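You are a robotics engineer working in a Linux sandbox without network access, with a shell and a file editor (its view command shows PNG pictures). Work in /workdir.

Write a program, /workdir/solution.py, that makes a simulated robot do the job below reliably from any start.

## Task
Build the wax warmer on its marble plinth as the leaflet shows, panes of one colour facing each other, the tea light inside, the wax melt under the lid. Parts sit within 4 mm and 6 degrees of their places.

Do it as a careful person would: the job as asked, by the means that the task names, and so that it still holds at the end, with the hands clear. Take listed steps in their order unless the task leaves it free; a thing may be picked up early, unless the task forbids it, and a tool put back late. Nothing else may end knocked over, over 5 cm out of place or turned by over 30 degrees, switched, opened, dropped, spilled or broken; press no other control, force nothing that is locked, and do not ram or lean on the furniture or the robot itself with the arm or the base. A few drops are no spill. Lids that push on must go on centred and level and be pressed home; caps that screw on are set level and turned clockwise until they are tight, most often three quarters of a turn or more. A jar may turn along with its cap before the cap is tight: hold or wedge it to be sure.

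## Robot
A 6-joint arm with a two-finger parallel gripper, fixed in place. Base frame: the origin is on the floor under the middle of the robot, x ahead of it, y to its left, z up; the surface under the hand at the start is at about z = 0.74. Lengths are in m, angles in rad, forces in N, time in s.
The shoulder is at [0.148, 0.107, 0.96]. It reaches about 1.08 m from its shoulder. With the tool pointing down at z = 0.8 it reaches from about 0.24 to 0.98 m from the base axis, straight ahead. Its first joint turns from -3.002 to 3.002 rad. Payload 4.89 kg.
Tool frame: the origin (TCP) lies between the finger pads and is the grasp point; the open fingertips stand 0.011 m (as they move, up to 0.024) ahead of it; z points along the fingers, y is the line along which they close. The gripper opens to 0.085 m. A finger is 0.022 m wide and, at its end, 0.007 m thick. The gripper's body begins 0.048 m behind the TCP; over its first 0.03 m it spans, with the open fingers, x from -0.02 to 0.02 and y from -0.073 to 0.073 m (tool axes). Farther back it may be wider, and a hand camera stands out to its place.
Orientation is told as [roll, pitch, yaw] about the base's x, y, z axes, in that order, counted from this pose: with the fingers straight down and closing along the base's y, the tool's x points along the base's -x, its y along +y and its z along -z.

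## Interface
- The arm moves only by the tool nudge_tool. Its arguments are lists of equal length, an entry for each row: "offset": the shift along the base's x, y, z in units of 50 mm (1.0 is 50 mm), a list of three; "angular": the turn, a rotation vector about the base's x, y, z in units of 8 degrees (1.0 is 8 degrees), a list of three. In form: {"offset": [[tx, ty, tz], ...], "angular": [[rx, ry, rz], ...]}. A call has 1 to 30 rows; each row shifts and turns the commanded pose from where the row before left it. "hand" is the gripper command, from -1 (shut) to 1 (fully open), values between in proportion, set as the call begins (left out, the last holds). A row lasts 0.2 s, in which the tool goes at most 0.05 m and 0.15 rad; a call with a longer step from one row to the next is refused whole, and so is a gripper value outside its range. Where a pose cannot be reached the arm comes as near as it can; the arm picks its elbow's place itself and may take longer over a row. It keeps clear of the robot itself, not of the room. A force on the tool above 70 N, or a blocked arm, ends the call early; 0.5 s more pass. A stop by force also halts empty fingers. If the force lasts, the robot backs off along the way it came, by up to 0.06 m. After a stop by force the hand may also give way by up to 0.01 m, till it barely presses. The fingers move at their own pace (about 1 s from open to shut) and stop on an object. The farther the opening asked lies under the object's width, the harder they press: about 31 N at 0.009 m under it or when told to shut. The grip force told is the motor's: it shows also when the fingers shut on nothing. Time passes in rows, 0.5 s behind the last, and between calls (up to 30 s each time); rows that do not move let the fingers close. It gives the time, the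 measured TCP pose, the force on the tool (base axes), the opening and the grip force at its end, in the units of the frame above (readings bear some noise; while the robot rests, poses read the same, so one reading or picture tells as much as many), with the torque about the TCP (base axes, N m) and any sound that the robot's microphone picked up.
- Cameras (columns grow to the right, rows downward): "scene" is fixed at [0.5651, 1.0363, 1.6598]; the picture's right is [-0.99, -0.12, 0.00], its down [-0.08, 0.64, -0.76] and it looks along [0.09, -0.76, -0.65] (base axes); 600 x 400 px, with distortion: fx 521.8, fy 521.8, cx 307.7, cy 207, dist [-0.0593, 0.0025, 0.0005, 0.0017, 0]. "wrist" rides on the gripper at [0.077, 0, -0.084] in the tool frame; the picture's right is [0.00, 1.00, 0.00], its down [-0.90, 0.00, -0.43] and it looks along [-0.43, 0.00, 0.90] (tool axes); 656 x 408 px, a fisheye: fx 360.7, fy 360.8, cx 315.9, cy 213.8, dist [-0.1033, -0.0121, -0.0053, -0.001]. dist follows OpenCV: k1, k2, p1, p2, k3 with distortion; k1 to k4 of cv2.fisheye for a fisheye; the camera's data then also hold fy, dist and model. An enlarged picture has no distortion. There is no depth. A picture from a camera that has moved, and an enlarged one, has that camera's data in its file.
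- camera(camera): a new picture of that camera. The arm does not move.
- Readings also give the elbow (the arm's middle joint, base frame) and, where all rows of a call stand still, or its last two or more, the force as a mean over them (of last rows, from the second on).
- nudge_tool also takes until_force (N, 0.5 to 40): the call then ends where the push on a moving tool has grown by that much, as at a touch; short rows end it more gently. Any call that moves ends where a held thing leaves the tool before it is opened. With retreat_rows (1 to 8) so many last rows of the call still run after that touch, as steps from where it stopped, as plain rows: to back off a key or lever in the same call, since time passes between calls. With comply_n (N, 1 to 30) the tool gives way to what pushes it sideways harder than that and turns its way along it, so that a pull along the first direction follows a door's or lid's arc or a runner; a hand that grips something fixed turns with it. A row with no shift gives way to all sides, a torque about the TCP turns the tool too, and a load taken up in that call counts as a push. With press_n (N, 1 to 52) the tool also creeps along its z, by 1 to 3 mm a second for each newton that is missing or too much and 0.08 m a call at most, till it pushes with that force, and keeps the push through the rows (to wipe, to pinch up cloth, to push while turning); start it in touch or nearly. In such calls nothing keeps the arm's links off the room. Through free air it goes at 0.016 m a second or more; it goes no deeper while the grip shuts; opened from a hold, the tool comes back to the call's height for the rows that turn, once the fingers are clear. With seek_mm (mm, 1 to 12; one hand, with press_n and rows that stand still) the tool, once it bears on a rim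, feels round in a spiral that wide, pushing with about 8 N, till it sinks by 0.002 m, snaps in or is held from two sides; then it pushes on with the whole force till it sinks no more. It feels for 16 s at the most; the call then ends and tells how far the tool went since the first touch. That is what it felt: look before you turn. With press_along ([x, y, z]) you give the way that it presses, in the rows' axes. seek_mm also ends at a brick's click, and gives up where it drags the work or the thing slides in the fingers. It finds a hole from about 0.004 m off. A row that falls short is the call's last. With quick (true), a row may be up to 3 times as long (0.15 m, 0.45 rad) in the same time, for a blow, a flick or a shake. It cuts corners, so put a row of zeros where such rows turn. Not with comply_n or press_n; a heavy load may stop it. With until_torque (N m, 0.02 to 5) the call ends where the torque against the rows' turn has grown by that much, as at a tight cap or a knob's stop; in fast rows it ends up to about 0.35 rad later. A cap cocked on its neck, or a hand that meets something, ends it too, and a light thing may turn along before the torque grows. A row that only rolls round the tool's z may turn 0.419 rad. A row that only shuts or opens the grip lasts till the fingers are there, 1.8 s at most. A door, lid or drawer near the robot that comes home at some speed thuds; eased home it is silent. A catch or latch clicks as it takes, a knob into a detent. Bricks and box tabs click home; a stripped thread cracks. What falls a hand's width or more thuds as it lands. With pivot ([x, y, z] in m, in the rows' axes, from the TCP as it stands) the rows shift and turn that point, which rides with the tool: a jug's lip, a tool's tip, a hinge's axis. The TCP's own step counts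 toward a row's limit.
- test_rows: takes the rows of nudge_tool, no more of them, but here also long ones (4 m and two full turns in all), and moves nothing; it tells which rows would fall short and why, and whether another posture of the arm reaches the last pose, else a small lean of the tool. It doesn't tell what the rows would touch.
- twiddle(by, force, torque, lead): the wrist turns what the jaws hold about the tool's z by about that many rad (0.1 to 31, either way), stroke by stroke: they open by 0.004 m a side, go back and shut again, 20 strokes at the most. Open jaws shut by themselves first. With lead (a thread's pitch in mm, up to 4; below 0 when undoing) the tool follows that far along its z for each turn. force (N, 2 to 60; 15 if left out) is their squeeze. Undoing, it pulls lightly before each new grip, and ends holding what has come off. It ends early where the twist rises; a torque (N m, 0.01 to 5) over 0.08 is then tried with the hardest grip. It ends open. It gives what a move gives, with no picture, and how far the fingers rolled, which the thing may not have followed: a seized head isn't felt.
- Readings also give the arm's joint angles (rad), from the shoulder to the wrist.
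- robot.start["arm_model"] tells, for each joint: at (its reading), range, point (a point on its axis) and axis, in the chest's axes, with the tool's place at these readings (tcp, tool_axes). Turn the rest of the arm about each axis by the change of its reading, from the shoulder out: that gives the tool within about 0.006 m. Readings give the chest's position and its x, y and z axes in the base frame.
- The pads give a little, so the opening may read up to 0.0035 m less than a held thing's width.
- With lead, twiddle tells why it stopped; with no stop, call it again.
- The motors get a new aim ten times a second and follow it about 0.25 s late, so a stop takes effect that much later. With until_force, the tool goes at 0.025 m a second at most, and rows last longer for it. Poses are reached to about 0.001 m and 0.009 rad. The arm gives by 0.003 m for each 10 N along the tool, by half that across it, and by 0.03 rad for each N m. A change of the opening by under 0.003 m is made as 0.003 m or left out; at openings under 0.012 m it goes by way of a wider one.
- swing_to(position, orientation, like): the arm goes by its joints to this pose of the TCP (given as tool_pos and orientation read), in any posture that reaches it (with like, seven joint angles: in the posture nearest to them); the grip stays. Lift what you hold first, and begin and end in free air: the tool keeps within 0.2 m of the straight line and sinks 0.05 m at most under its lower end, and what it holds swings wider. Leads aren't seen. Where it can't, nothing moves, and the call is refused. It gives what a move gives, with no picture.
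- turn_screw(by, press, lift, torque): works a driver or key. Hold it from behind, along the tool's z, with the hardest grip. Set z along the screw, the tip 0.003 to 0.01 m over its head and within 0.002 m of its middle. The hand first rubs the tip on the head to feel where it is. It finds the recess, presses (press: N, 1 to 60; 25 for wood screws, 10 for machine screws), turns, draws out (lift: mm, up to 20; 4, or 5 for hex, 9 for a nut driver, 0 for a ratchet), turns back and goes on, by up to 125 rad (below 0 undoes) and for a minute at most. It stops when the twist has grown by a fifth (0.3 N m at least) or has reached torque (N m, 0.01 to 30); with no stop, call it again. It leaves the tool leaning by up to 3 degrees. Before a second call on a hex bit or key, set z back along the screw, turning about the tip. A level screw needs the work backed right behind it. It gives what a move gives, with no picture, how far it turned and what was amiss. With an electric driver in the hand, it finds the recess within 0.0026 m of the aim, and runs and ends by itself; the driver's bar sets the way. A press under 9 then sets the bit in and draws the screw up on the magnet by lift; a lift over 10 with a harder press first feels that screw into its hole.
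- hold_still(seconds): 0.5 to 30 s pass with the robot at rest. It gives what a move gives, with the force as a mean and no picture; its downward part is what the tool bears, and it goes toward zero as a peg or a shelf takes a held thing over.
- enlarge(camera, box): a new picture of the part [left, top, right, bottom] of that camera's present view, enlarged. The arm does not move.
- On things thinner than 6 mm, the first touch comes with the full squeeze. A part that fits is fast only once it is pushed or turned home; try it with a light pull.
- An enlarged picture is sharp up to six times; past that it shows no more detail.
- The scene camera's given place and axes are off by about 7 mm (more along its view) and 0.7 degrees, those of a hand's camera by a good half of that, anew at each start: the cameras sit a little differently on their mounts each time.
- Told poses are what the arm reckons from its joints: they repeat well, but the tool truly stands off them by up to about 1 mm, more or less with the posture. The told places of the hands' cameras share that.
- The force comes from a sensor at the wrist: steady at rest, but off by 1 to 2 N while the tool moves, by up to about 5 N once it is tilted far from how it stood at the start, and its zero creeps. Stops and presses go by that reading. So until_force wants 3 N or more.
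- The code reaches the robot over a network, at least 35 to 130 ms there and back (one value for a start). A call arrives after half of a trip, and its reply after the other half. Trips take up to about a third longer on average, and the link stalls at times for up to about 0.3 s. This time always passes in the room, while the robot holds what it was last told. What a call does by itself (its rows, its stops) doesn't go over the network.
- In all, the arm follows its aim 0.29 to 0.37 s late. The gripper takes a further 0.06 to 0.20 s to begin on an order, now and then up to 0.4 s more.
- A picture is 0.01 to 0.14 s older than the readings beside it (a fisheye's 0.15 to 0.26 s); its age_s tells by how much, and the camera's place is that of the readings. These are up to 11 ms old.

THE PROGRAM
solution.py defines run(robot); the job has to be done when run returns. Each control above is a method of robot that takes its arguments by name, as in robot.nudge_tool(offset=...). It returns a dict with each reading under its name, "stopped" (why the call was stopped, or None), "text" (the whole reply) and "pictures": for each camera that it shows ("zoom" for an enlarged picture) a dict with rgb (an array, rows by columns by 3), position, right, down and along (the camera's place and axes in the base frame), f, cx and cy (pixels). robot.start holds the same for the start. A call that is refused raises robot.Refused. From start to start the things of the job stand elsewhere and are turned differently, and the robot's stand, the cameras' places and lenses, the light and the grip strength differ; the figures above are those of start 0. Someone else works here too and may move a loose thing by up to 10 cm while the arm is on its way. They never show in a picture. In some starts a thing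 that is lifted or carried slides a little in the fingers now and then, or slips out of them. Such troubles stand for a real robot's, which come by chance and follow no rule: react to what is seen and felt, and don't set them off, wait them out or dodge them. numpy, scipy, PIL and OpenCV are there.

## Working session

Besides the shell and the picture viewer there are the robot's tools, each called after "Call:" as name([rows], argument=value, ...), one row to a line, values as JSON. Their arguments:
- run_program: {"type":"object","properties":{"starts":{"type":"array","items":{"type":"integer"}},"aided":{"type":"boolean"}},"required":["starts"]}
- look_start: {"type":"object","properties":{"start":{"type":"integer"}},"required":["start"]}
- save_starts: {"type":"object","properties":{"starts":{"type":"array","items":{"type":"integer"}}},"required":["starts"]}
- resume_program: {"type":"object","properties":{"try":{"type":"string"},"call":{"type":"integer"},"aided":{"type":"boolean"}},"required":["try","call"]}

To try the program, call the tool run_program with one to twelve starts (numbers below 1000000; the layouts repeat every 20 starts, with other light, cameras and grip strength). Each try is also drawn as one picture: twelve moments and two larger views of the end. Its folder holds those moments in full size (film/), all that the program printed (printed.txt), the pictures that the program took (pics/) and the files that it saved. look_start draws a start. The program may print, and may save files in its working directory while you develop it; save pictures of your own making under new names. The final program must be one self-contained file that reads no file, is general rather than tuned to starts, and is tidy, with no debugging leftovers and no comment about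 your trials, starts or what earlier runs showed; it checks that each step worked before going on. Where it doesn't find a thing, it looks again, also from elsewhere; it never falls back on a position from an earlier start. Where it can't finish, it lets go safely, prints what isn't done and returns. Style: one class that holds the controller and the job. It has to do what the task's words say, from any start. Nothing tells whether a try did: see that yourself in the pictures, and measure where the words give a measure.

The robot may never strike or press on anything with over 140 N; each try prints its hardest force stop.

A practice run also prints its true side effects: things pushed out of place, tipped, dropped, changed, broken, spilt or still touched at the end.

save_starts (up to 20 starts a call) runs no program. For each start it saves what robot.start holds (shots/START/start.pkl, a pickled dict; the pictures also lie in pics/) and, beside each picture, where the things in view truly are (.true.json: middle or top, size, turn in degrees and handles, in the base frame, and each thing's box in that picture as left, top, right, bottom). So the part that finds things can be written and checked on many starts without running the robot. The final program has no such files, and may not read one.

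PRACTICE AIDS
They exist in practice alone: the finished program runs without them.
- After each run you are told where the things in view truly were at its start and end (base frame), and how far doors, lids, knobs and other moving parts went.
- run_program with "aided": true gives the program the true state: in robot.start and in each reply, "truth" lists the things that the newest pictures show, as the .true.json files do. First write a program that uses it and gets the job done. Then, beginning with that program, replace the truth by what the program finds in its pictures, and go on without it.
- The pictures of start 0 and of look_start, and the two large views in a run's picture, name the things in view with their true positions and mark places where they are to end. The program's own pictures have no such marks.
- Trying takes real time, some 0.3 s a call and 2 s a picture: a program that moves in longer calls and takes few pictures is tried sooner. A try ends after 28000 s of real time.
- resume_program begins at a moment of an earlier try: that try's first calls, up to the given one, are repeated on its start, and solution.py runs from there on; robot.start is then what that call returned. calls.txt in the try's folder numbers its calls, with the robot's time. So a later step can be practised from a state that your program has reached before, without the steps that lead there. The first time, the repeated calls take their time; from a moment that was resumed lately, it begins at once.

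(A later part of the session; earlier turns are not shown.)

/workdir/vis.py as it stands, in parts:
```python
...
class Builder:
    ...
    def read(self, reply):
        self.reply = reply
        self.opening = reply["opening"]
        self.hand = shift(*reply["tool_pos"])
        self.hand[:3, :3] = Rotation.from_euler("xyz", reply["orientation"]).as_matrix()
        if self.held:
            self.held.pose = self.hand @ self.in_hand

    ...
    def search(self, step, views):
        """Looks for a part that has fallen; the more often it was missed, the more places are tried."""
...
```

Call:
run_program(starts=[20,21,22,23,24,25], aided=true)

```text
start 20: the program ran to its end; ended at 733 s after 364 calls; force stops 0; side effects: none; picture: runs/021_start20/film.png
truly, at the start (base frame, m): marble plinth middle [0.599, -0.003, 0.754], turned -107.0 degrees; grooved post middle [0.799, 0.057, 0.81], turned -96.0 degrees; grooved post middle [0.794, 0.009, 0.81], turned -96.0 degrees; grooved post middle [0.847, 0.052, 0.81], turned -96.0 degrees; grooved post middle [0.842, 0.004, 0.81], turned -96.0 degrees; orange pane middle [0.727, -0.133, 0.792], turned -6.0 degrees; green pane middle [0.723, -0.173, 0.792], turned -6.0 degrees; orange pane middle [0.718, -0.213, 0.792], turned -6.0 degrees; green pane middle [0.714, -0.253, 0.792], turned -6.0 degrees; top frame middle [0.796, 0.243, 0.747], turned 0.0 degrees; candle cup middle [0.841, -0.182, 0.751], turned -55.0 degrees; cream tea light middle [0.608, -0.326, 0.747], turned -103.0 degrees; melting dish middle [0.772, -0.363, 0.753], turned 82.0 degrees; wax melt middle [0.845, -0.475, 0.749], turned -151.0 degrees; pierced lid middle [0.772, 0.398, 0.759], turned 169.0 degrees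; pane stand middle [0.72, -0.193, 0.753], turned -6.0 degrees
truly, at the end (base frame, m): marble plinth middle [0.599, -0.003, 0.754], turned -107.0 degrees; grooved post middle [0.569, 0.055, 0.81], turned 163.0 degrees; grooved post middle [0.542, -0.033, 0.81], turned -108.0 degrees; grooved post middle [0.657, 0.028, 0.81], turned -106.0 degrees; grooved post middle [0.63, -0.06, 0.81], turned -108.0 degrees; orange pane middle [0.613, 0.041, 0.812], turned -17.0 degrees; green pane middle [0.556, 0.01, 0.812], turned -107.0 degrees; orange pane middle [0.586, -0.046, 0.812], turned -17.0 degrees; green pane middle [0.644, -0.017, 0.812], turned 73.0 degrees; top frame middle [0.796, 0.243, 0.747], turned 0.0 degrees; candle cup middle [0.841, -0.182, 0.751], turned -55.0 degrees; cream tea light middle [0.608, -0.326, 0.747], turned -103.0 degrees; melting dish middle [0.772, -0.363, 0.753], turned 82.0 degrees; wax melt middle [0.845, -0.475, 0.749], turned -151.0 degrees; pierced lid middle [0.772, 0.398, 0.759], turned 169.0 degrees; pane stand middle [0.72, -0.192, 0.753], turned -6.0 degrees
Trying again: the orange pane has left the fingers.
OK orange pane
Trying again: the orange pane has left the fingers.
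OK orange pane
Trying again: the green pane has left the fingers.
OK green pane
Trying again: the green pane has left the fingers.
OK green pane

start 21: the program ran to its end; ended at 618 s after 359 calls; force stops 0; side effects: none; picture: runs/021_start21/film.png
truly, at the start (base frame, m): marble plinth middle [0.811, -0.029, 0.754], turned 96.0 degrees; grooved post middle [0.548, 0.081, 0.81], turned -73.0 degrees; grooved post middle [0.562, 0.035, 0.81], turned -73.0 degrees; grooved post middle [0.594, 0.095, 0.81], turned -73.0 degrees; grooved post middle [0.608, 0.049, 0.81], turned -73.0 degrees; orange pane middle [0.73, -0.19, 0.792], turned -12.0 degrees; green pane middle [0.722, -0.229, 0.792], turned -12.0 degrees; orange pane middle [0.714, -0.268, 0.792], turned -12.0 degrees; green pane middle [0.706, -0.308, 0.792], turned -12.0 degrees; top frame middle [0.639, 0.272, 0.747], turned 36.0 degrees; candle cup middle [0.579, -0.062, 0.751], turned -78.0 degrees; cream tea light middle [0.547, -0.301, 0.747], turned -10.0 degrees; melting dish middle [0.443, -0.107, 0.753], turned -3.0 degrees; wax melt middle [0.714, -0.456, 0.749], turned -170.0 degrees; pierced lid middle [0.61, 0.458, 0.759], turned -76.0 degrees; post block middle [0.578, 0.065, 0.755], turned -73.0 degrees
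truly, at the end (base frame, m): marble plinth middle [0.811, -0.029, 0.754], turned 96.0 degrees; grooved post middle [0.76, 0.012, 0.81], turned 6.0 degrees; grooved post middle [0.771, -0.08, 0.81], turned -84.0 degrees; grooved post middle [0.852, 0.022, 0.81], turned -84.0 degrees; grooved post middle [0.862, -0.07, 0.81], turned -84.0 degrees; orange pane middle [0.729, -0.19, 0.792], turned -12.0 degrees; green pane middle [0.721, -0.229, 0.792], turned -12.0 degrees; orange pane middle [0.712, -0.27, 0.792], turned -12.0 degrees; green pane middle [0.703, -0.304, 0.81], turned -13.0 degrees; top frame middle [0.639, 0.272, 0.747], turned 36.0 degrees; candle cup middle [0.579, -0.062, 0.751], turned -78.0 degrees; cream tea light middle [0.547, -0.301, 0.747], turned -10.0 degrees; melting dish middle [0.443, -0.107, 0.753], turned -3.0 degrees; wax melt middle [0.714, -0.456, 0.749], turned -170.0 degrees; pierced lid middle [0.61, 0.458, 0.759], turned -76.0 degrees; pane stand middle [0.717, -0.248, 0.753], turned -12.0 degrees
Trying again: the orange pane has left the fingers.
Trying again: the orange pane does not go in.
Trying again: the arm does not reach the place.
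Trying again: the orange pane does not go in.
Trying again: the orange pane does not go in.
Trying again: the orange pane does not go in.
FAILED the orange pane could not be built in

start 22: the program ran to its end; ended at 1464 s after 710 calls; force stops 0; side effects: ww pane0 was dropped, not set down; ww pane2 was dropped, not set down; ww pane1 was dropped, not set down; ww pane3 was dropped, not set down; picture: runs/021_start22/film.png
truly, at the start (base frame, m): marble plinth middle [0.712, -0.002, 0.754], turned 64.0 degrees; grooved post middle [0.694, 0.181, 0.81], turned -67.0 degrees; grooved post middle [0.712, 0.137, 0.81], turned -67.0 degrees; grooved post middle [0.738, 0.2, 0.81], turned -67.0 degrees; grooved post middle [0.756, 0.156, 0.81], turned -67.0 degrees; orange pane middle [0.552, -0.032, 0.792], turned -14.0 degrees; green pane middle [0.542, -0.071, 0.792], turned -14.0 degrees; orange pane middle [0.532, -0.109, 0.792], turned -14.0 degrees; green pane middle [0.522, -0.148, 0.792], turned -14.0 degrees; top frame middle [0.617, 0.419, 0.747], turned 147.0 degrees; candle cup middle [0.795, -0.245, 0.751], turned -142.0 degrees; cream tea light middle [0.451, -0.468, 0.747], turned 126.0 degrees; melting dish middle [0.665, -0.509, 0.753], turned 13.0 degrees; wax melt middle [0.666, -0.297, 0.749], turned -19.0 degrees; pierced lid middle [0.477, 0.123, 0.759], turned 146.0 degrees; pane stand middle [0.537, -0.09, 0.753], turned -14.0 degrees
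truly, at the end (base frame, m): marble plinth middle [0.712, -0.002, 0.754], turned 64.0 degrees; grooved post middle [0.691, 0.06, 0.81], turned -26.0 degrees; grooved post middle [0.65, -0.023, 0.81], turned -116.0 degrees; grooved post middle [0.773, 0.02, 0.81], turned -118.0 degrees; grooved post middle [0.733, -0.063, 0.81], turned -116.0 degrees; orange pane middle [0.552, -0.032, 0.792], turned 166.0 degrees; green pane middle [0.753, -0.022, 0.812], turned -115.0 degrees; orange pane middle [0.732, 0.04, 0.812], turned -25.0 degrees; green pane middle [0.671, 0.018, 0.812], turned 64.0 degrees; top frame middle [0.617, 0.419, 0.747], turned 147.0 degrees; candle cup middle [0.795, -0.245, 0.751], turned -142.0 degrees; cream tea light middle [0.451, -0.468, 0.747], turned 126.0 degrees; melting dish middle [0.665, -0.509, 0.753], turned 13.0 degrees; wax melt middle [0.666, -0.297, 0.749], turned -19.0 degrees; pierced lid middle [0.477, 0.123, 0.759], turned 146.0 degrees; pane stand middle [0.537, -0.09, 0.753], turned -14.0 degrees
Trying again: the orange pane has left the fingers.
Trying again: the orange pane does not go in.
Trying again: the orange pane does not go in.
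Trying again: the arm does not reach the place.
OK orange pane
Trying again: the orange pane has left the fingers.
Trying again: the hand cannot get at the orange pane.
Trying again: the hand cannot get at the orange pane.
Trying again: the hand cannot get at the orange pane.
Trying again: the hand cannot get at the orange pane.
FAILED the orange pane could not be built in
Trying again: the green pane has left the fingers.
OK green pane
Trying again: the green pane has left the fingers.
OK green pane

start 23: the program ran to its end; ended at 1497 s after 793 calls; force stops 0; side effects: ww pane1 was dropped, not set down; ww pane3 was dropped, not set down; ww pane0 was dropped, not set down; ww pane2 was dropped, not set down; picture: runs/021_start23/film.png
truly, at the start (base frame, m): marble plinth middle [0.583, -0.098, 0.754], turned 179.0 degrees; grooved post middle [0.612, 0.111, 0.81], turned -89.0 degrees; grooved post middle [0.613, 0.063, 0.81], turned -89.0 degrees; grooved post middle [0.66, 0.112, 0.81], turned -89.0 degrees; grooved post middle [0.661, 0.064, 0.81], turned -89.0 degrees; orange pane middle [0.511, -0.258, 0.792], turned 30.0 degrees; green pane middle [0.531, -0.293, 0.792], turned 30.0 degrees; orange pane middle [0.551, -0.327, 0.792], turned 30.0 degrees; green pane middle [0.571, -0.362, 0.792], turned 30.0 degrees; top frame middle [0.406, -0.022, 0.747], turned 2.0 degrees; candle cup middle [0.676, -0.235, 0.751], turned 150.0 degrees; cream tea light middle [0.719, -0.351, 0.747], turned -77.0 degrees; melting dish middle [0.646, -0.501, 0.753], turned -68.0 degrees; wax melt middle [0.537, -0.464, 0.749], turned 133.0 degrees; pierced lid middle [0.557, 0.308, 0.759], turned -30.0 degrees; post block middle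 [0.637, 0.088, 0.755], turned -89.0 degrees
truly, at the end (base frame, m): marble plinth middle [0.583, -0.098, 0.754], turned 179.0 degrees; grooved post middle [0.538, -0.051, 0.81], turned 0.0 degrees; grooved post middle [0.536, -0.143, 0.81], turned -91.0 degrees; grooved post middle [0.63, -0.053, 0.81], turned -91.0 degrees; grooved post middle [0.628, -0.144, 0.81], turned -91.0 degrees; orange pane middle [0.585, -0.052, 0.812], turned -2.0 degrees; green pane middle [0.489, -0.22, 0.767], turned 23.0 degrees; orange pane middle [0.582, -0.144, 0.812], turned -1.0 degrees; green pane middle [0.529, -0.3, 0.767], turned 110.0 degrees; top frame middle [0.406, -0.022, 0.747], turned 2.0 degrees; cream tea light middle [0.719, -0.351, 0.747], turned -77.0 degrees; melting dish middle [0.646, -0.501, 0.753], turned -68.0 degrees; pierced lid middle [0.557, 0.308, 0.759], turned -30.0 degrees; pane stand middle [0.519, -0.279, 0.753], turned 29.0 degrees; post block middle [0.637, 0.088, 0.755], turned -89.0 degrees
Trying again: the orange pane has left the fingers.
Trying again: the orange pane has left the fingers.
OK orange pane
Trying again: the orange pane has left the fingers.
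OK orange pane
Trying again: the green pane has left the fingers.
Trying again: the arm does not reach the place.
Trying again: the arm does not reach the place.
Trying again: the green pane does not go in.
Trying again: the green pane is not where it was.
FAILED the green pane could not be built in
Trying again: the green pane has left the fingers.
Trying again: the fingers could not take the green pane.
Trying again: the green pane has left the fingers.
Trying again: the green pane does not go in.
Trying again: the green pane does not go in.
Trying again: the green pane does not go in.
FAILED the green pane could not be built in

start 24: the program ran to its end; ended at 757 s after 367 calls; force stops 0; side effects: ww pane0 was dropped, not set down; ww pane1 was dropped, not set down; ww pane2 was dropped, not set down; picture: runs/021_start24/film.png
truly, at the start (base frame, m): marble plinth middle [0.81, 0.02, 0.754], turned 5.0 degrees; grooved post middle [0.576, 0.042, 0.81], turned -66.0 degrees; grooved post middle [0.596, -0.002, 0.81], turned -66.0 degrees; grooved post middle [0.62, 0.061, 0.81], turned -66.0 degrees; grooved post middle [0.639, 0.018, 0.81], turned -66.0 degrees; orange pane middle [0.516, -0.115, 0.792], turned -18.0 degrees; green pane middle [0.503, -0.153, 0.792], turned -18.0 degrees; orange pane middle [0.49, -0.191, 0.792], turned -18.0 degrees; green pane middle [0.478, -0.229, 0.792], turned -18.0 degrees; top frame middle [0.433, 0.326, 0.747], turned 59.0 degrees; candle cup middle [0.669, -0.515, 0.751], turned -96.0 degrees; cream tea light middle [0.782, -0.204, 0.747], turned -7.0 degrees; melting dish middle [0.73, -0.348, 0.753], turned -149.0 degrees; wax melt middle [0.584, -0.366, 0.749], turned -1.0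 degrees; pierced lid middle [0.644, 0.238, 0.759], turned 113.0 degrees; pane stand middle [0.497, -0.172, 0.753], turned -18.0 degrees
truly, at the end (base frame, m): marble plinth middle [0.81, 0.02, 0.754], turned 5.0 degrees; grooved post middle [0.761, 0.062, 0.81], turned 4.0 degrees; grooved post middle [0.768, -0.03, 0.81], turned -85.0 degrees; grooved post middle [0.852, 0.069, 0.81], turned -87.0 degrees; grooved post middle [0.86, -0.022, 0.81], turned -85.0 degrees; orange pane middle [0.813, -0.026, 0.812], turned -175.0 degrees; green pane middle [0.856, 0.023, 0.812], turned -85.0 degrees; orange pane middle [0.807, 0.066, 0.812], turned 5.0 degrees; green pane middle [0.764, 0.017, 0.812], turned -86.0 degrees; top frame middle [0.433, 0.326, 0.747], turned 59.0 degrees; candle cup middle [0.669, -0.515, 0.751], turned -96.0 degrees; cream tea light middle [0.782, -0.204, 0.747], turned -7.0 degrees; melting dish middle [0.73, -0.348, 0.753], turned -149.0 degrees; wax melt middle [0.584, -0.366, 0.749], turned -1.0 degrees; pierced lid middle [0.644, 0.238, 0.759], turned 113.0 degrees; post block middle [0.608, 0.03, 0.755], turned -66.0 degrees
Trying again: the orange pane has left the fingers.
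Trying again: the arm does not reach the place.
Trying again: the arm does not reach the place.
OK orange pane
Trying again: the orange pane has left the fingers.
OK orange pane
Trying again: the green pane has left the fingers.
OK green pane
Trying again: the green pane has left the fingers.
OK green pane

start 25: the program ran to its end; ended at 1020 s after 467 calls; force stops 0; side effects: ww pane2 was dropped, not set down; ww pane0 was dropped, not set down; ww pane1 was dropped, not set down; ww pane3 was dropped, not set down; picture: runs/021_start25/film.png
truly, at the start (base frame, m): marble plinth middle [0.828, -0.136, 0.754], turned -87.0 degrees; grooved post middle [0.577, -0.009, 0.81], turned -77.0 degrees; grooved post middle [0.588, -0.056, 0.81], turned -77.0 degrees; grooved post middle [0.624, 0.001, 0.81], turned -77.0 degrees; grooved post middle [0.635, -0.046, 0.81], turned -77.0 degrees; orange pane middle [0.737, -0.28, 0.792], turned 29.0 degrees; green pane middle [0.756, -0.315, 0.792], turned 29.0 degrees; orange pane middle [0.776, -0.35, 0.792], turned 29.0 degrees; green pane middle [0.795, -0.385, 0.792], turned 29.0 degrees; top frame middle [0.636, 0.145, 0.747], turned -118.0 degrees; candle cup middle [0.632, -0.22, 0.751], turned -56.0 degrees; cream tea light middle [0.6, -0.377, 0.747], turned 58.0 degrees; melting dish middle [0.793, -0.491, 0.753], turned -64.0 degrees; wax melt middle [0.504, -0.586, 0.749], turned 39.0 degrees; pierced lid middle [0.564, 0.321, 0.759], turned -22.0 degrees; post block middle [0.606, -0.027, 0.755], turned -77.0 degrees
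truly, at the end (base frame, m): marble plinth middle [0.828, -0.136, 0.754], turned -87.0 degrees; grooved post middle [0.779, -0.093, 0.81], turned 4.0 degrees; grooved post middle [0.785, -0.184, 0.81], turned -87.0 degrees; grooved post middle [0.871, -0.087, 0.81], turned -87.0 degrees; grooved post middle [0.876, -0.179, 0.81], turned -88.0 degrees; orange pane middle [0.825, -0.09, 0.812], turned -176.0 degrees; green pane middle [0.782, -0.138, 0.812], turned -86.0 degrees; orange pane middle [0.83, -0.181, 0.812], turned 3.0 degrees; green pane middle [0.874, -0.134, 0.812], turned 93.0 degrees; top frame middle [0.636, 0.145, 0.747], turned -118.0 degrees; candle cup middle [0.632, -0.22, 0.751], turned -56.0 degrees; cream tea light middle [0.6, -0.377, 0.747], turned 58.0 degrees; melting dish middle [0.793, -0.492, 0.753], turned -65.0 degrees; wax melt middle [0.504, -0.586, 0.749], turned 39.0 degrees; pierced lid middle [0.564, 0.321, 0.759], turned -22.0 degrees; post block middle [0.606, -0.028, 0.755], turned -77.0 degrees
Trying again: the orange pane has left the fingers.
OK orange pane
Trying again: the orange pane has left the fingers.
OK orange pane
Trying again: the green pane has left the fingers.
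OK green pane
Trying again: the green pane has left the fingers.
Trying again: the hand cannot get at the green pane.
Trying again: the green pane has left the fingers.
Trying again: the hand cannot get at the green pane.
OK green pane
```

```bash
cd /workdir && grep -vE "^ *[0-9.]+ +(fit#|set_opening|survey|find|seek)" runs/021_start21/log.txt | sed -n '/DROP/,$p' | sed 's/cpu.*//' | cut -c1-190 | head -90
```

```text
 210.9 DROP orange pane 8 12 [782.7, -55.3, 985.7, -0.0, 0.1, 1.9]
 212.8 put RAISES the orange pane has left the fingers
 212.8 look_for orange pane
 234.2 search orange pane
 246.2   around [678. -44. 752.] 4
 246.2 TRUTH orange pane {(0.73, -0.19, 0.792): (0, -12.0), (0.683, -0.046, 0.741): (90, 80.0)}
 246.2   look_for orange pane ([683.9, -46.4, 741.5, 73.6, 62.0, 62.0], 'tilt 90', None) 
 246.2 approach orange pane
 246.2   choose_grip orange pane (0.08, [0.0, 15.1, 56.9, -52.8, 52.8, 78.3], 'pane stand') 
 268.9   travel [652.9, -41.2, 803.9, -1.8, -22.0, -9.8] 
 268.9   spot orange pane (True, [727.3, -53.9, 741.5, 64.4, -76.4, -76.4]) 
 268.9 take orange pane
 270.4   settle [0.4, -0.1, 0.3, 0.1, -0.2, 0.0] 
 273.7   feel (False, 'left', [0.5, 0.7, 0.2], 'F', [0.7, -0.4, 0.6], [0.05, 0.14, 0.03]) 
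 277.4   feel (False, 'left', [0.6, 0.5, 0.5], 'F', [0.5, -0.2, -0.6], [0.04, 0.08, 0.01]) 
 277.4 put orange pane
 286.0   travel [710.8, -283.6, 848.6, 59.4, 48.5, -88.0] 
 286.0   measure_hold (None, [46.9, 0.4, -36.7, 52.3, -52.9, -78.3]) 
 292.0   settle [0.2, 0.6, -1.4, 0.1, 0.1, 0.3] 
 293.2   feel (True, 'left', [-20.8, -0.2, 7.9], 'F', [0.5, 1.2, -0.9], [-0.09, -0.09, -0.06]) 
 294.1   lower orange pane False 
 295.4   travel [709.1, -282.8, 848.2, 59.7, 49.1, -87.9] 
 295.4   measure_hold (None, [47.2, 0.4, -36.5, 52.4, -52.9, -78.3]) 
 301.6   settle [-0.1, -0.2, -0.1, 0.0, -0.1, -0.2] 
 302.9   feel (True, 'left', [-20.7, -0.2, 8.0], 'F', [-0.9, 1.9, -1.0], [-0.04, -0.06, -0.16]) 
 303.8   lower orange pane False 
 305.1   travel [708.3, -284.3, 848.7, 60.1, 47.9, -88.6] 
 305.1   measure_hold (None, [47.0, 0.3, -36.1, 52.4, -53.0, -78.3]) 
 307.6   settle [-0.0, 0.1, 0.1, -0.0, 0.3, 0.1] 
 308.9   feel (True, 'left', [-20.8, 0.1, 8.8], 'F', [-1.1, 1.5, -1.2], [0.01, -0.04, -0.16]) 
 309.7   lower orange pane False 
 313.3   settle [0.1, -0.0, 0.0, -0.1, 0.1, 0.1] 
 314.6   feel (True, 'left', [-21.0, 0.2, 8.5], 'F', [-0.3, 1.9, -0.9], [0.02, -0.03, -0.05]) 
 315.4   lower orange pane False 
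 318.8   settle [0.2, 0.2, -0.1, -0.2, -0.1, -0.2] 
 320.1   feel (True, 'left', [-21.0, 0.5, 8.5], 'F', [-1.2, 1.3, -1.0], [-0.02, -0.06, -0.17]) 
 320.9   lower orange pane False 
 324.7   settle [0.2, 0.2, -0.2, 0.1, -0.1, 0.2] 
 325.9   feel (True, 'left', [-20.6, 0.5, 8.0], 'F', [-0.4, 1.3, -1.3], [0.05, 0.05, -0.08]) 
 326.8   lower orange pane False 
 330.4   settle [0.3, -0.1, -0.3, -0.0, 0.1, 0.2] 
 331.6   feel (True, 'left', [-20.8, 0.0, 8.3], 'F', [0.2, 0.9, -1.1], [0.03, -0.07, 0.0]) 
 332.5   lower orange pane False 
 334.2   settle [-0.1, -0.2, 0.3, -0.1, -0.1, -0.1] 
 335.5   feel (True, 'left', [-20.9, 0.1, 8.6], 'F', [-0.4, 1.5, -1.3], [0.09, -0.06, -0.06]) 
 336.4   lower orange pane False 
 341.8   settle [0.2, -0.0, 0.3, -0.1, -0.1, -0.3] 
 343.2   feel (True, 'left', [-20.8, 0.4, 8.7], 'F', [-0.3, 1.4, -1.4], [0.07, -0.06, -0.06]) 
 344.1   lower orange pane False 
 347.8   settle [-0.2, -0.0, -0.0, -0.1, -0.1, -0.2] 
 349.1   feel (True, 'left', [-20.8, 0.1, 8.5], 'F', [-0.8, 1.2, -1.0], [0.05, -0.06, -0.1]) 
 349.9   lower orange pane False 
 355.6   settle [-0.7, 0.5, 0.0, -0.2, -0.1, 0.3] 
 357.0   feel (True, 'left', [-20.6, 0.1, 8.6], 'F', [0.0, 1.6, -1.7], [0.09, 0.03, -0.03]) 
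 357.8   lower orange pane False 
 357.8 put RAISES the orange pane does not go in
 357.8 set_down
 357.8 put orange pane
 359.1   travel [708.7, -283.7, 847.8, 59.9, 48.1, -88.6] 
 359.1   measure_hold (None, [46.9, 0.1, -36.4, 52.5, -53.1, -78.3]) 
 365.4 settle RAISES the arm does not reach the place
 365.4 lower RAISES the arm does not reach the place
 365.4 put RAISES the arm does not reach the place
 365.4 set_down RAISES the arm does not reach the place
 365.4 set_down
 365.4 put orange pane
 366.7   travel [707.2, -280.7, 832.0, 60.7, 50.7, -88.7] 
 366.7   measure_hold (None, [46.7, 0.3, -36.5, 52.6, -53.0, -78.3]) 
 373.0   settle [1.0, 0.1, 0.2, -0.3, 0.1, -0.0] 
 374.3   feel (True, 'left', [-20.4, -0.5, 8.0], 'F', [-1.6, 0.8, 0.3], [0.0, 0.03, -0.1]) 
 375.2   lower orange pane False 
 376.5   travel [708.6, -283.4, 847.1, 60.3, 48.5, -88.3] 
 376.5   measure_hold (None, [46.8, 0.1, -36.4, 52.5, -53.0, -78.3]) 
 382.7   settle [-0.6, 0.1, -0.5, -0.2, 0.2, 0.2] 
 384.3   feel (True, 'left', [-20.1, 0.1, 7.7], 'F', [-0.8, 1.4, -0.5], [0.02, 0.06, -0.1]) 
 385.4   lower orange pane False 
 386.7   travel [708.5, -284.2, 847.8, 59.5, 48.0, -88.7] 
 386.7   measure_hold (None, [46.9, 0.2, -36.4, 52.6, -53.0, -78.3]) 
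 390.9   settle [0.1, -0.0, 0.2, -0.1, -0.2, -0.3] 
 392.4   feel (True, 'left', [-19.8, 0.2, 7.9], 'F', [-0.3, 1.7, -0.6], [-0.03, -0.03, -0.07]) 
 393.5   lower orange pane False 
 398.9   settle [-0.1, 0.3, 0.5, -0.1, -0.1, 0.1] 
 400.4   feel (True, 'left', [-19.7, 0.4, 8.4], 'F', [-0.2, 1.6, -0.9], [0.05, 0.08, -0.05]) 
 401.5   lower orange pane False 
 405.0   settle [0.0, -0.2, 0.0, -0.1, 0.0, 0.2] 
 406.6   feel (True, 'left', [-19.9, -0.2, 8.2], 'F', [-0.7, 1.6, -0.9], [0.07, 0.05, -0.1]) 
 407.7   lower orange pane False 
 413.1   settle [1.0, 0.1, -0.1, 0.1, -0.1, -0.1] 
 414.6   feel (True, 'left', [-19.5, 0.1, 8.4], 'F', [-0.3, 1.8, -0.8], [0.01, 0.03, -0.09]) 
 415.7   lower orange pane False 
```

```bash
cd /workdir && sed -n '/ 277.4 put/,/ 302.9/p' runs/021_start21/log.txt | cut -c1-170; cat mont.py
```

```text
 277.4 put orange pane
 286.0   travel [710.8, -283.6, 848.6, 59.4, 48.5, -88.0] cpu 0.2
 286.0   fit#70 288 [1, 8, 22, 1, 1, 1] d [-0.4, -0.6, -0.6, -0.3, -0.3, 0.3] q 0.91 n 121
 286.0   fit#71 288 [1, 12, 22, 20, 1, 1] d [-0.4, -0.6, -0.7, -0.3, -0.2, 0.3] q 0.85 n 121
 286.0   measure_hold (None, [46.9, 0.4, -36.7, 52.3, -52.9, -78.3]) cpu 0.4
 286.0   fit#72 448 [4.0, 4.0, 0.0, 0.0, 0.0, 1.5] d [-0.3, -0.3, 0.0, -0.0, 0.0, 0.1] q 0.98 n 55
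 292.0   settle [0.2, 0.6, -1.4, 0.1, 0.1, 0.3] cpu 0.0
 293.2   feel (True, 'left', [-20.8, -0.2, 7.9], 'F', [0.5, 1.2, -0.9], [-0.09, -0.09, -0.06]) cpu 0.0
 294.1   lower orange pane False cpu 0.0
 295.4   travel [709.1, -282.8, 848.2, 59.7, 49.1, -87.9] cpu 0.0
 295.4   fit#73 288 [1, 8, 22, 1, 1, 1] d [-0.0, 0.3, -0.2, 0.1, 0.1, -0.1] q 0.88 n 121
 295.4   fit#74 288 [1, 12, 22, 20, 1, 1] d [-0.0, 0.3, -0.2, 0.1, 0.1, -0.1] q 0.88 n 121
 295.4   measure_hold (None, [47.2, 0.4, -36.5, 52.4, -52.9, -78.3]) cpu 0.5
 295.4   fit#75 448 [4.0, 4.0, 0.0, 0.0, 0.0, 1.5] d [-0.7, 0.3, 0.0, -0.0, 0.0, -0.5] q 0.84 n 57
 301.6   settle [-0.1, -0.2, -0.1, 0.0, -0.1, -0.2] cpu 0.0
 302.9   feel (True, 'left', [-20.7, -0.2, 8.0], 'F', [-0.9, 1.9, -1.0], [-0.04, -0.06, -0.16]) cpu 0.0
import sys
from PIL import Image
def mont(files,out,cols,rot=0,size=None):
    ims=[Image.open(f).convert('RGB') if isinstance(f,str) else f for f in files]
    if rot: ims=[i.rotate(rot) for i in ims]
    if size: ims=[i.resize((size,int(i.height*size/i.width)),Image.LANCZOS) for i in ims]
    w=max(i.width for i in ims);h=max(i.height for i in ims)
    W=Image.new('RGB',(w*cols,h*((len(ims)+cols-1)//cols)))
    for k,i in enumerate(ims): W.paste(i,((k%cols)*w,(k//cols)*h))
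    W.save(out)
if __name__=='__main__':
    mont(sys.argv[3:],sys.argv[1],int(sys.argv[2]))
```

```bash
cd /workdir && python mont.py m.png 2 runs/021_start21/fit070.jpg runs/021_start21/fit072.jpg; grep -vE "^ *[0-9.]+ +(fit#|set_opening|survey|find|seek)" runs/021_start22/log.txt | sed -n '/DROP/,$p' | sed 's/cpu.*//' | grep -E "DROP|TRUTH|choose_grip|measure_hold|RAISES|lower|look_for|drag" | cut -c1-190 | uniq -f1 | head -70
```

```text
 219.9 DROP orange pane 6 11 [645.9, -24.4, 985.3, -0.1, 0.0, -20.7]
 221.6 put RAISES the orange pane has left the fingers
 221.6 look_for orange pane
 255.9 TRUTH orange pane {(0.552, -0.032, 0.792): (0, -14.0), (0.589, -0.066, 0.81): (0, -18.0)}
 255.9   look_for orange pane ([589.4, -67.0, 810.0, -177.9, 27.5, 0.0], 'tilt 180', None) 
 255.9   choose_grip orange pane None 
 255.9   choose_grip orange pane (0.003, [29.3, 0.0, 81.5, 0.0, 16.0, 0.0], 'pane stand') 
 294.6   measure_hold (None, [-3.2, -0.1, -86.1, 0.1, -17.7, 0.1]) 
 302.3   lower orange pane False 
 303.7   measure_hold (None, [-1.8, 1.3, -86.1, 1.0, -18.9, 0.2]) 
 311.6   lower orange pane False 
 312.9   measure_hold (None, [-2.4, 1.2, -86.1, 1.0, -18.5, 0.2]) 
 321.8   lower orange pane False 
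 366.5 put RAISES the orange pane does not go in
 367.9   measure_hold (None, [-3.2, 2.1, -86.0, 1.7, -17.8, 0.4]) 
 376.0   lower orange pane False 
 377.3   measure_hold (None, [-3.7, 1.5, -86.3, 1.1, -18.1, 0.2]) 
 385.4   lower orange pane False 
 386.7   measure_hold (None, [-2.6, 1.7, -86.4, 1.3, -19.0, 0.5]) 
 394.7   lower orange pane False 
 418.9   lower orange pane True 
 423.4   choose_grip orange pane (0.003, [0.0, 0.0, 87.4, 0.0, 0.0, 0.0], 'plinth') 
 442.1   measure_hold (None, [0.0, -0.4, -81.2, 0.1, 0.9, -0.4]) 
 459.8   lower orange pane False 
 461.1   measure_hold (None, [0.2, -0.6, -81.2, -0.1, 1.0, -0.5]) 
 478.9   lower orange pane False 
 480.2   measure_hold (None, [0.0, -0.3, -81.2, 0.0, 0.2, -0.5]) 
 497.6   lower orange pane False 
 580.6 put RAISES the orange pane does not go in
 584.5   measure_hold (None, [-0.5, -0.7, -83.4, 0.0, 0.8, -0.6]) 
 590.1 settle RAISES the arm does not reach the place
 590.1 lower RAISES the arm does not reach the place
 590.1 put RAISES the arm does not reach the place
 590.1 set_down RAISES the arm does not reach the place
 591.5   measure_hold (None, [-0.3, -0.6, -83.4, 0.0, 0.7, -0.6]) 
 597.1   lower orange pane True 
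 601.4   choose_grip orange pane (0.003, [0.0, 0.0, 87.4, 0.0, 0.0, 0.0], 'plinth') 
 621.2   measure_hold (None, [1.5, -0.7, -88.2, -0.1, -0.9, -0.3]) 
 635.7   lower orange pane True 
 641.3   choose_grip orange pane (0.003, [0.0, 0.0, 87.4, 0.0, 0.0, 0.0], 'plinth') 
 661.5 DROP orange pane 4 8 [622.8, -38.5, 985.1, -0.2, 0.2, -19.6]
 663.2 put RAISES the orange pane has left the fingers
 663.2 look_for orange pane
 698.3 TRUTH orange pane {(0.678, -0.059, 0.778): (90, -113.0), (0.732, 0.04, 0.812): (0, -25.0)}
 698.3   look_for orange pane ([678.0, -59.5, 777.7, 109.4, -2.0, 102.1], 'tilt 90', None) 
 698.3   choose_grip orange pane None 
 698.3 drag_clear orange pane
 734.2 approach RAISES the hand cannot get at the orange pane
 734.2 look_for orange pane
 771.3 TRUTH orange pane {(0.676, -0.062, 0.775): (90, -106.0), (0.732, 0.04, 0.812): (0, -25.0)}
 771.3   look_for orange pane ([676.9, -62.2, 774.5, 110.5, -47.3, -119.1], 'tilt 90', None) 
 771.3   choose_grip orange pane None 
 771.3 drag_clear orange pane
 808.6 approach RAISES the hand cannot get at the orange pane
 808.6 look_for orange pane
 846.3 TRUTH orange pane {(0.676, -0.062, 0.774): (90, -105.0), (0.732, 0.04, 0.812): (0, -25.0)}
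 846.3   look_for orange pane ([676.5, -62.6, 774.3, -13.9, 91.0, -36.7], 'tilt 90', None) 
 846.3   choose_grip orange pane None 
 846.3 drag_clear orange pane
 885.1 approach RAISES the hand cannot get at the orange pane
 885.1 look_for orange pane
 921.9 TRUTH orange pane {(0.666, -0.089, 0.757): (88, -111.0), (0.732, 0.04, 0.812): (0, -25.0)}
 921.9   look_for orange pane ([666.1, -89.6, 756.1, 77.6, -77.5, -98.2], 'tilt 91', None) 
 921.9   choose_grip orange pane None 
 921.9 drag_clear orange pane
 959.6 approach RAISES the hand cannot get at the orange pane
 959.6 look_for orange pane
 995.6 TRUTH orange pane {(0.672, -0.136, 0.741): (90, -115.0), (0.732, 0.04, 0.812): (0, -25.0)}
 995.6   look_for orange pane ([673.2, -137.0, 741.5, 55.5, -87.3, -87.3], 'tilt 90', None) 
 995.6   choose_grip orange pane (0.08, [-0.0, -15.9, 79.3, 34.4, -34.4, 85.1], 'pane stand') 
```

View /workdir/m.png

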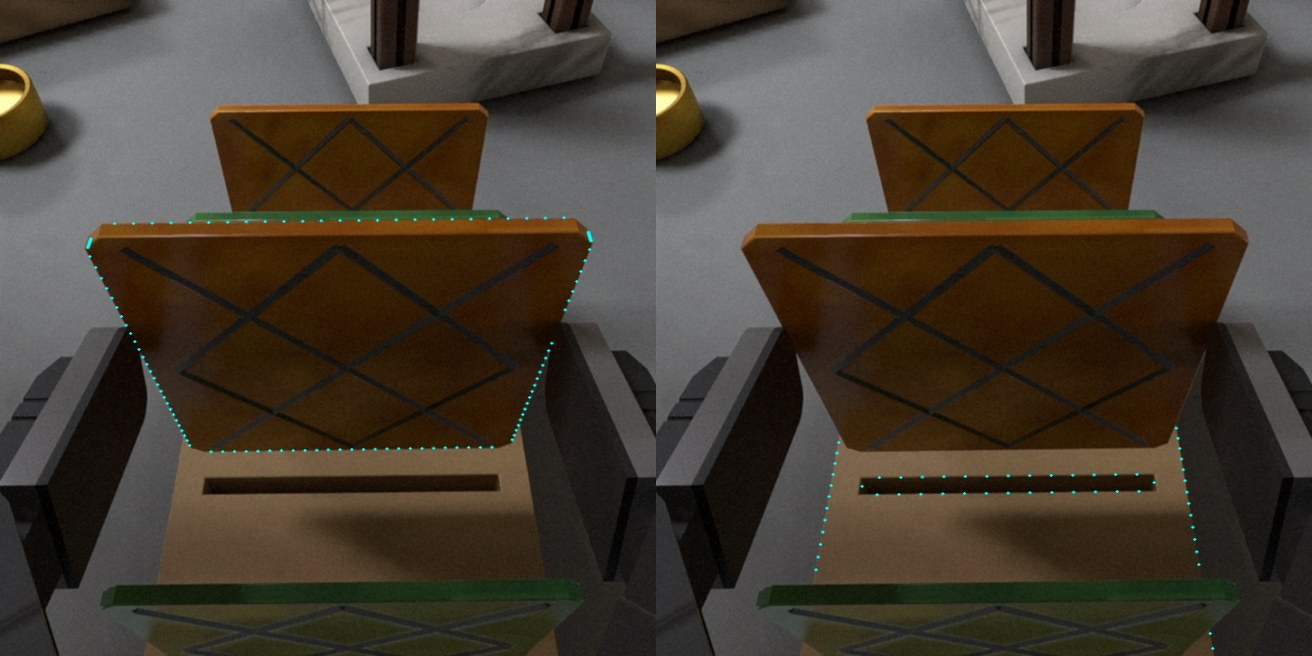

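```bash
cd /workdir && awk '$1>=410 && $1<=520' runs/021_start22/log.txt | sed 's/cpu.*//' | cut -c1-170 | head -60; echo ....; awk '$1>=580 && $1<=640' runs/021_start22/log.txt | sed 's/cpu.*//' | cut -c1-170
```

```text
 412.6   settle [-0.3, 0.2, 0.1, 0.1, 0.2, -0.1] 
 413.9   feel (True, 'left', [-7.2, -0.5, 21.4], 'F', [0.2, 0.1, 0.4], [-0.03, -0.04, 0.03]) 
 414.9   lower orange pane False 
 416.4   settle [-0.1, -0.2, 0.0, -0.0, 0.0, 0.1] 
 418.9   feel (True, 'left', [-4.3, -0.6, 15.4], 'F', [0.7, -0.7, 0.0], [0.05, -0.14, 0.01]) 
 418.9   lower orange pane True 
 420.8   set_opening (0.012, 0.012, 0.1) 
 423.4 approach orange pane
 423.4   choose_grip orange pane (0.003, [0.0, 0.0, 87.4, 0.0, 0.0, 0.0], 'plinth') 
 425.1   set_opening (0.017, 0.0168, 0.0) 
 426.9   travel [531.2, -108.7, 885.8, -0.3, 0.3, -14.5] 
 426.9   fit#93 448 [8, 8, 0, 0, 0, 4] d [0.1, 0.3, -0.0, -0.0, -0.0, 0.0] q 0.81 n 198
 426.9   fit#94 288 [2, 2, 0, 2, 2, 3] d [0.1, -0.8, 0.0, -0.9, 0.6, -0.5] q 0.82 n 80
 426.9   spot orange pane (True, [531.9, -110.8, 748.0, 0.0, 0.0, -15.0]) 
 426.9 take orange pane
 430.6   settle [0.2, 0.3, -0.2, 0.0, 0.0, 0.1] 
 433.9   feel (False, 'left', [-0.2, -0.2, 0.5], 'F', [0.0, -0.3, 0.1], [0.03, -0.01, 0.01]) 
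 436.1   set_opening (0, 0.0027, 34.1) 
 438.6   feel (False, 'left', [-0.4, 0.3, 0.3], 'F', [-0.2, -0.3, -0.7], [0.04, -0.03, -0.01]) 
 438.6 put orange pane
 442.1   travel [731.1, 39.3, 985.8, -0.1, 0.3, -25.2] 
 442.1   fit#95 288 [8, 1, 22, 1, 1, 1] d [-0.2, -0.4, 6.7, 0.1, 0.9, -0.4] q 0.83 n 113
 442.1   fit#96 288 [12, 1, 22, 1, 20, 1] d [-3.0, -0.2, 7.0, 0.0, 10.7, 0.0] q 0.83 n 111
 442.1   measure_hold (None, [0.0, -0.4, -81.2, 0.1, 0.9, -0.4]) 
 442.1   fit#97 1554 [4.0, 4.0, 0.0, 0.0, 0.0, 1.5] d [-0.0, 0.1, -0.0, 0.0, 0.0, 0.1] q 0.72 n 615
 447.7   settle [-0.1, 0.4, -0.4, -0.2, -0.1, -0.0] 
 449.9   feel (False, 'left', [-0.4, 0.5, -0.8], 'F', [0.1, 0.1, -0.6], [-0.02, 0.02, 0.01]) 
 456.2   feel (True, 'left', [-1.4, 0.4, 20.1], 'F', [-2.6, 0.9, -1.8], [-0.02, -0.1, 0.0]) 
 459.8   lower orange pane False 
 461.1   travel [732.1, 39.7, 979.1, -0.2, -0.7, -25.1] 
 461.1   fit#98 288 [8, 1, 22, 1, 1, 1] d [0.1, -0.1, -0.2, -0.1, 0.8, -0.1] q 0.86 n 113
 461.1   fit#99 288 [12, 1, 22, 1, 20, 1] d [-2.5, -0.1, 0.2, -0.1, 9.5, -0.1] q 0.88 n 111
 461.1   fit#100 288 [2.0, 1.0, 0.0, 1.0, 1.5, 1.0] d [0.1, -0.2, 0.0, -0.1, 0.1, -0.2] q 0.84 n 113
 461.1   measure_hold (None, [0.2, -0.6, -81.2, -0.1, 1.0, -0.5]) 
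 461.1   fit#101 1554 [4.0, 4.0, 0.0, 0.0, 0.0, 1.5] d [0.4, 0.0, -0.0, 0.0, 0.0, -0.1] q 0.69 n 676
 467.0   settle [-0.3, 0.4, -0.9, 0.0, 0.1, -0.1] 
 469.1   feel (False, 'left', [-0.5, 0.5, -0.1], 'F', [-0.4, -0.4, -0.6], [0.05, -0.06, 0.02]) 
 475.3   feel (True, 'left', [-1.0, 0.5, 23.6], 'F', [-2.6, 0.9, -1.4], [0.04, -0.01, 0.0]) 
 478.9   lower orange pane False 
 480.2   travel [732.2, 39.4, 979.0, -0.2, -1.0, -25.1] 
 480.2   fit#102 288 [8, 1, 22, 1, 1, 1] d [-0.4, 0.2, -0.5, 0.1, 1.2, 0.2] q 0.84 n 113
 480.2   fit#103 288 [12, 1, 22, 1, 20, 1] d [-2.7, 0.2, -0.1, 0.0, 9.1, 0.2] q 0.86 n 111
 480.2   fit#104 288 [2.0, 1.0, 0.0, 1.0, 1.5, 1.0] d [-0.1, 0.2, 0.0, 0.1, -0.9, 0.1] q 0.79 n 113
 480.2   measure_hold (None, [0.0, -0.3, -81.2, 0.0, 0.2, -0.5]) 
 480.2   fit#105 1554 [4.0, 4.0, 0.0, 0.0, 0.0, 1.5] d [-0.2, -0.1, -0.0, 0.0, 0.0, 0.0] q 0.67 n 664
 486.0   settle [-0.2, 0.3, -0.6, -0.1, -0.0, 0.5] 
 488.2   feel (False, 'left', [0.5, 0.7, -0.4], 'F', [-0.5, -0.1, -0.8], [0.01, -0.09, 0.01]) 
 494.2   feel (True, 'left', [-1.7, 0.7, 26.0], 'F', [-2.9, 1.2, -1.1], [-0.01, 0.06, -0.01]) 
 497.6   lower orange pane False 
 502.3   settle [0.1, -0.7, 0.4, -0.4, 0.2, -0.0] 
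 504.5   feel (False, 'left', [0.5, -0.6, 0.3], 'F', [-0.1, 0.1, -0.2], [-0.02, -0.02, 0.01]) 
 510.2   feel (True, 'left', [-0.8, -0.1, 33.2], 'F', [-2.9, 0.8, -0.9], [0.06, -0.01, 0.01]) 
 513.3   lower orange pane False 
 518.0   settle [0.1, -0.4, 0.3, -0.2, 0.2, -0.2] 
 520.0   feel (True, 'left', [0.6, -0.4, 4.3], 'F', [0.0, -0.4, 0.5], [0.05, 0.0, 0.01]) 
....
 580.6   lower orange pane False 
 580.6 put RAISES the orange pane does not go in
 580.6 set_down
 580.6 put orange pane
 584.5   travel [531.5, -110.1, 872.1, -0.0, -0.4, -14.2] 
 584.5   fit#106 288 [8, 1, 22, 1, 1, 1] d [-0.5, -0.4, -2.3, -0.0, 0.6, -0.2] q 0.92 n 112
 584.5   fit#107 288 [12, 1, 22, 1, 20, 1] d [-1.5, -0.3, -2.9, -0.0, 5.1, -0.1] q 0.95 n 111
 584.5   measure_hold (None, [-0.5, -0.7, -83.4, 0.0, 0.8, -0.6]) 
 584.5   fit#108 448 [4.0, 4.0, 0.0, 0.0, 0.0, 1.5] d [-0.1, -0.0, -0.0, 0.0, -0.0, 0.1] q 0.82 n 131
 590.1 settle RAISES the arm does not reach the place
 590.1 lower RAISES the arm does not reach the place
 590.1 put RAISES the arm does not reach the place
 590.1 set_down RAISES the arm does not reach the place
 590.1 set_down
 590.1 put orange pane
 591.5   travel [530.6, -109.5, 867.1, -0.2, 0.2, -13.7] 
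 591.5   fit#109 288 [8, 1, 22, 1, 1, 1] d [0.0, 0.1, -0.2, -0.0, 0.9, 0.1] q 0.91 n 112
 591.5   fit#110 288 [12, 1, 22, 1, 20, 1] d [-5.6, 0.8, 2.1, 0.4, 7.2, 0.2] q 0.93 n 112
 591.5   fit#111 288 [2.0, 1.0, 0.0, 1.0, 1.5, 1.0] d [0.2, 0.1, 0.0, -0.0, -0.1, 0.0] q 0.91 n 112
 591.5   measure_hold (None, [-0.3, -0.6, -83.4, 0.0, 0.7, -0.6]) 
 591.5   fit#112 448 [4.0, 4.0, 0.0, 0.0, 0.0, 1.5] d [-0.1, -0.0, -0.0, -0.0, -0.0, -0.1] q 0.75 n 163
 594.0   settle [-0.3, 0.1, 0.3, -0.1, 0.2, 0.1] 
 597.1   feel (True, 'left', [0.7, 0.4, 10.7], 'F', [0.6, -0.4, 0.3], [0.04, 0.03, 0.03]) 
 597.1   lower orange pane True 
 598.9   set_opening (0.012, 0.012, 0.0) 
 601.4 approach orange pane
 601.4   choose_grip orange pane (0.003, [0.0, 0.0, 87.4, 0.0, 0.0, 0.0], 'plinth') 
 603.2   set_opening (0.017, 0.0168, 0.1) 
 604.5   travel [531.4, -110.2, 885.5, 0.1, -0.3, -14.7] 
 604.5   fit#113 448 [8, 8, 0, 0, 0, 4] d [0.2, 0.3, -0.0, -0.0, -0.0, 0.1] q 0.84 n 200
 604.5   fit#114 288 [2, 2, 0, 2, 2, 3] d [-1.0, -0.3, -0.0, -0.2, 0.4, 0.4] q 0.96 n 106
 604.5   spot orange pane (True, [531.2, -109.8, 748.0, 0.0, 0.0, -13.9]) 
 604.5 take orange pane
 609.8   settle [0.4, -0.4, -0.3, 0.4, 0.1, -0.1] 
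 613.1   feel (False, 'left', [0.0, 0.1, 0.8], 'F', [0.4, -0.7, 0.2], [0.11, 0.03, 0.03]) 
 615.2   set_opening (0, 0.0027, 35.1) 
 617.8   feel (False, 'left', [0.1, -0.3, 0.7], 'F', [0.3, -0.6, -1.2], [0.09, 0.03, 0.01]) 
 617.8 put orange pane
 621.2   travel [731.6, 39.4, 985.8, 0.3, 0.2, -25.5] 
 621.2   fit#115 288 [8, 1, 22, 1, 1, 1] d [1.5, -0.7, -0.4, -0.0, 0.1, -0.3] q 0.91 n 110
 621.2   fit#116 288 [12, 1, 22, 1, 20, 1] d [1.5, -0.7, -0.4, -0.0, 0.2, -0.3] q 0.91 n 110
 621.2   fit#117 288 [2.0, 1.0, 0.0, 1.0, 1.5, 1.0] d [1.5, -0.7, 0.0, -0.1, -0.9, -0.3] q 0.92 n 110
 621.2   measure_hold (None, [1.5, -0.7, -88.2, -0.1, -0.9, -0.3]) 
 621.2   fit#118 1554 [4.0, 4.0, 0.0, 0.0, 0.0, 1.5] d [0.2, 0.1, -0.0, 0.0, 0.0, -0.3] q 0.71 n 634
 623.9   settle [-0.3, -0.0, 1.0, -0.1, 0.1, 0.3] 
 626.1   feel (False, 'left', [0.0, 0.2, 1.2], 'F', [-0.1, -0.3, -0.7], [0.04, -0.02, 0.04]) 
 633.2   feel (False, 'left', [0.6, 0.5, 0.9], 'F', [0.1, -0.4, -0.4], [0.03, 0.02, 0.02]) 
 635.7   feel (True, 'left', [0.2, 0.4, 4.5], 'F', [0.2, -0.7, 0.5], [0.06, -0.07, 0.03]) 
 635.7   lower orange pane True 
 637.4   set_opening (0.012, 0.012, 0.1) 
```

```bash
cd /workdir && python - <<'EOF'
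import glob,re,ast,numpy as np
rows={}
for f in sorted(glob.glob('runs/01[47]*/log.txt')):
    L=open(f).read().split('\n'); cur=None
    for i,l in enumerate(L):
        m=re.match(r'\s*[\d.]+ put (.*)',l)
        if m: cur=m.group(1).split()[-1]
        if 'fit#' in l and ', 20, ' in l:
            g=lambda l:(ast.literal_eval(re.search(r' d (\[.*?\])',l).group(1)),float(re.search(r'q ([\d.]+)',l).group(1)))
            (d0,q0),(d1,q1)=g(L[i-1]),g(l)
            rows.setdefault(cur,[]).append((d1[4],q1-q0,d0[2],d0[0],f[5:16]))
for k,v in rows.items():
    a=np.array([x[:4] for x in v]); print(k,len(v),'tilt sd %.1f'%a[:,0].std(),'p90 %.1f'%np.percentile(abs(a[:,0]),90),[(x[0],round(x[1],2),x[2],x[4]) for x in v if abs(x[0])>4.5])
EOF
```

```text
cup 13 tilt sd 0.2 p90 0.6 []
light 12 tilt sd 0.6 p90 2.0 []
post 48 tilt sd 0.3 p90 0.5 []
pane 48 tilt sd 1.1 p90 1.5 []
frame 12 tilt sd 0.3 p90 0.5 []
dish 12 tilt sd 0.7 p90 0.3 []
melt 12 tilt sd 1.1 p90 3.3 []
lid 12 tilt sd 0.9 p90 2.3 []
```

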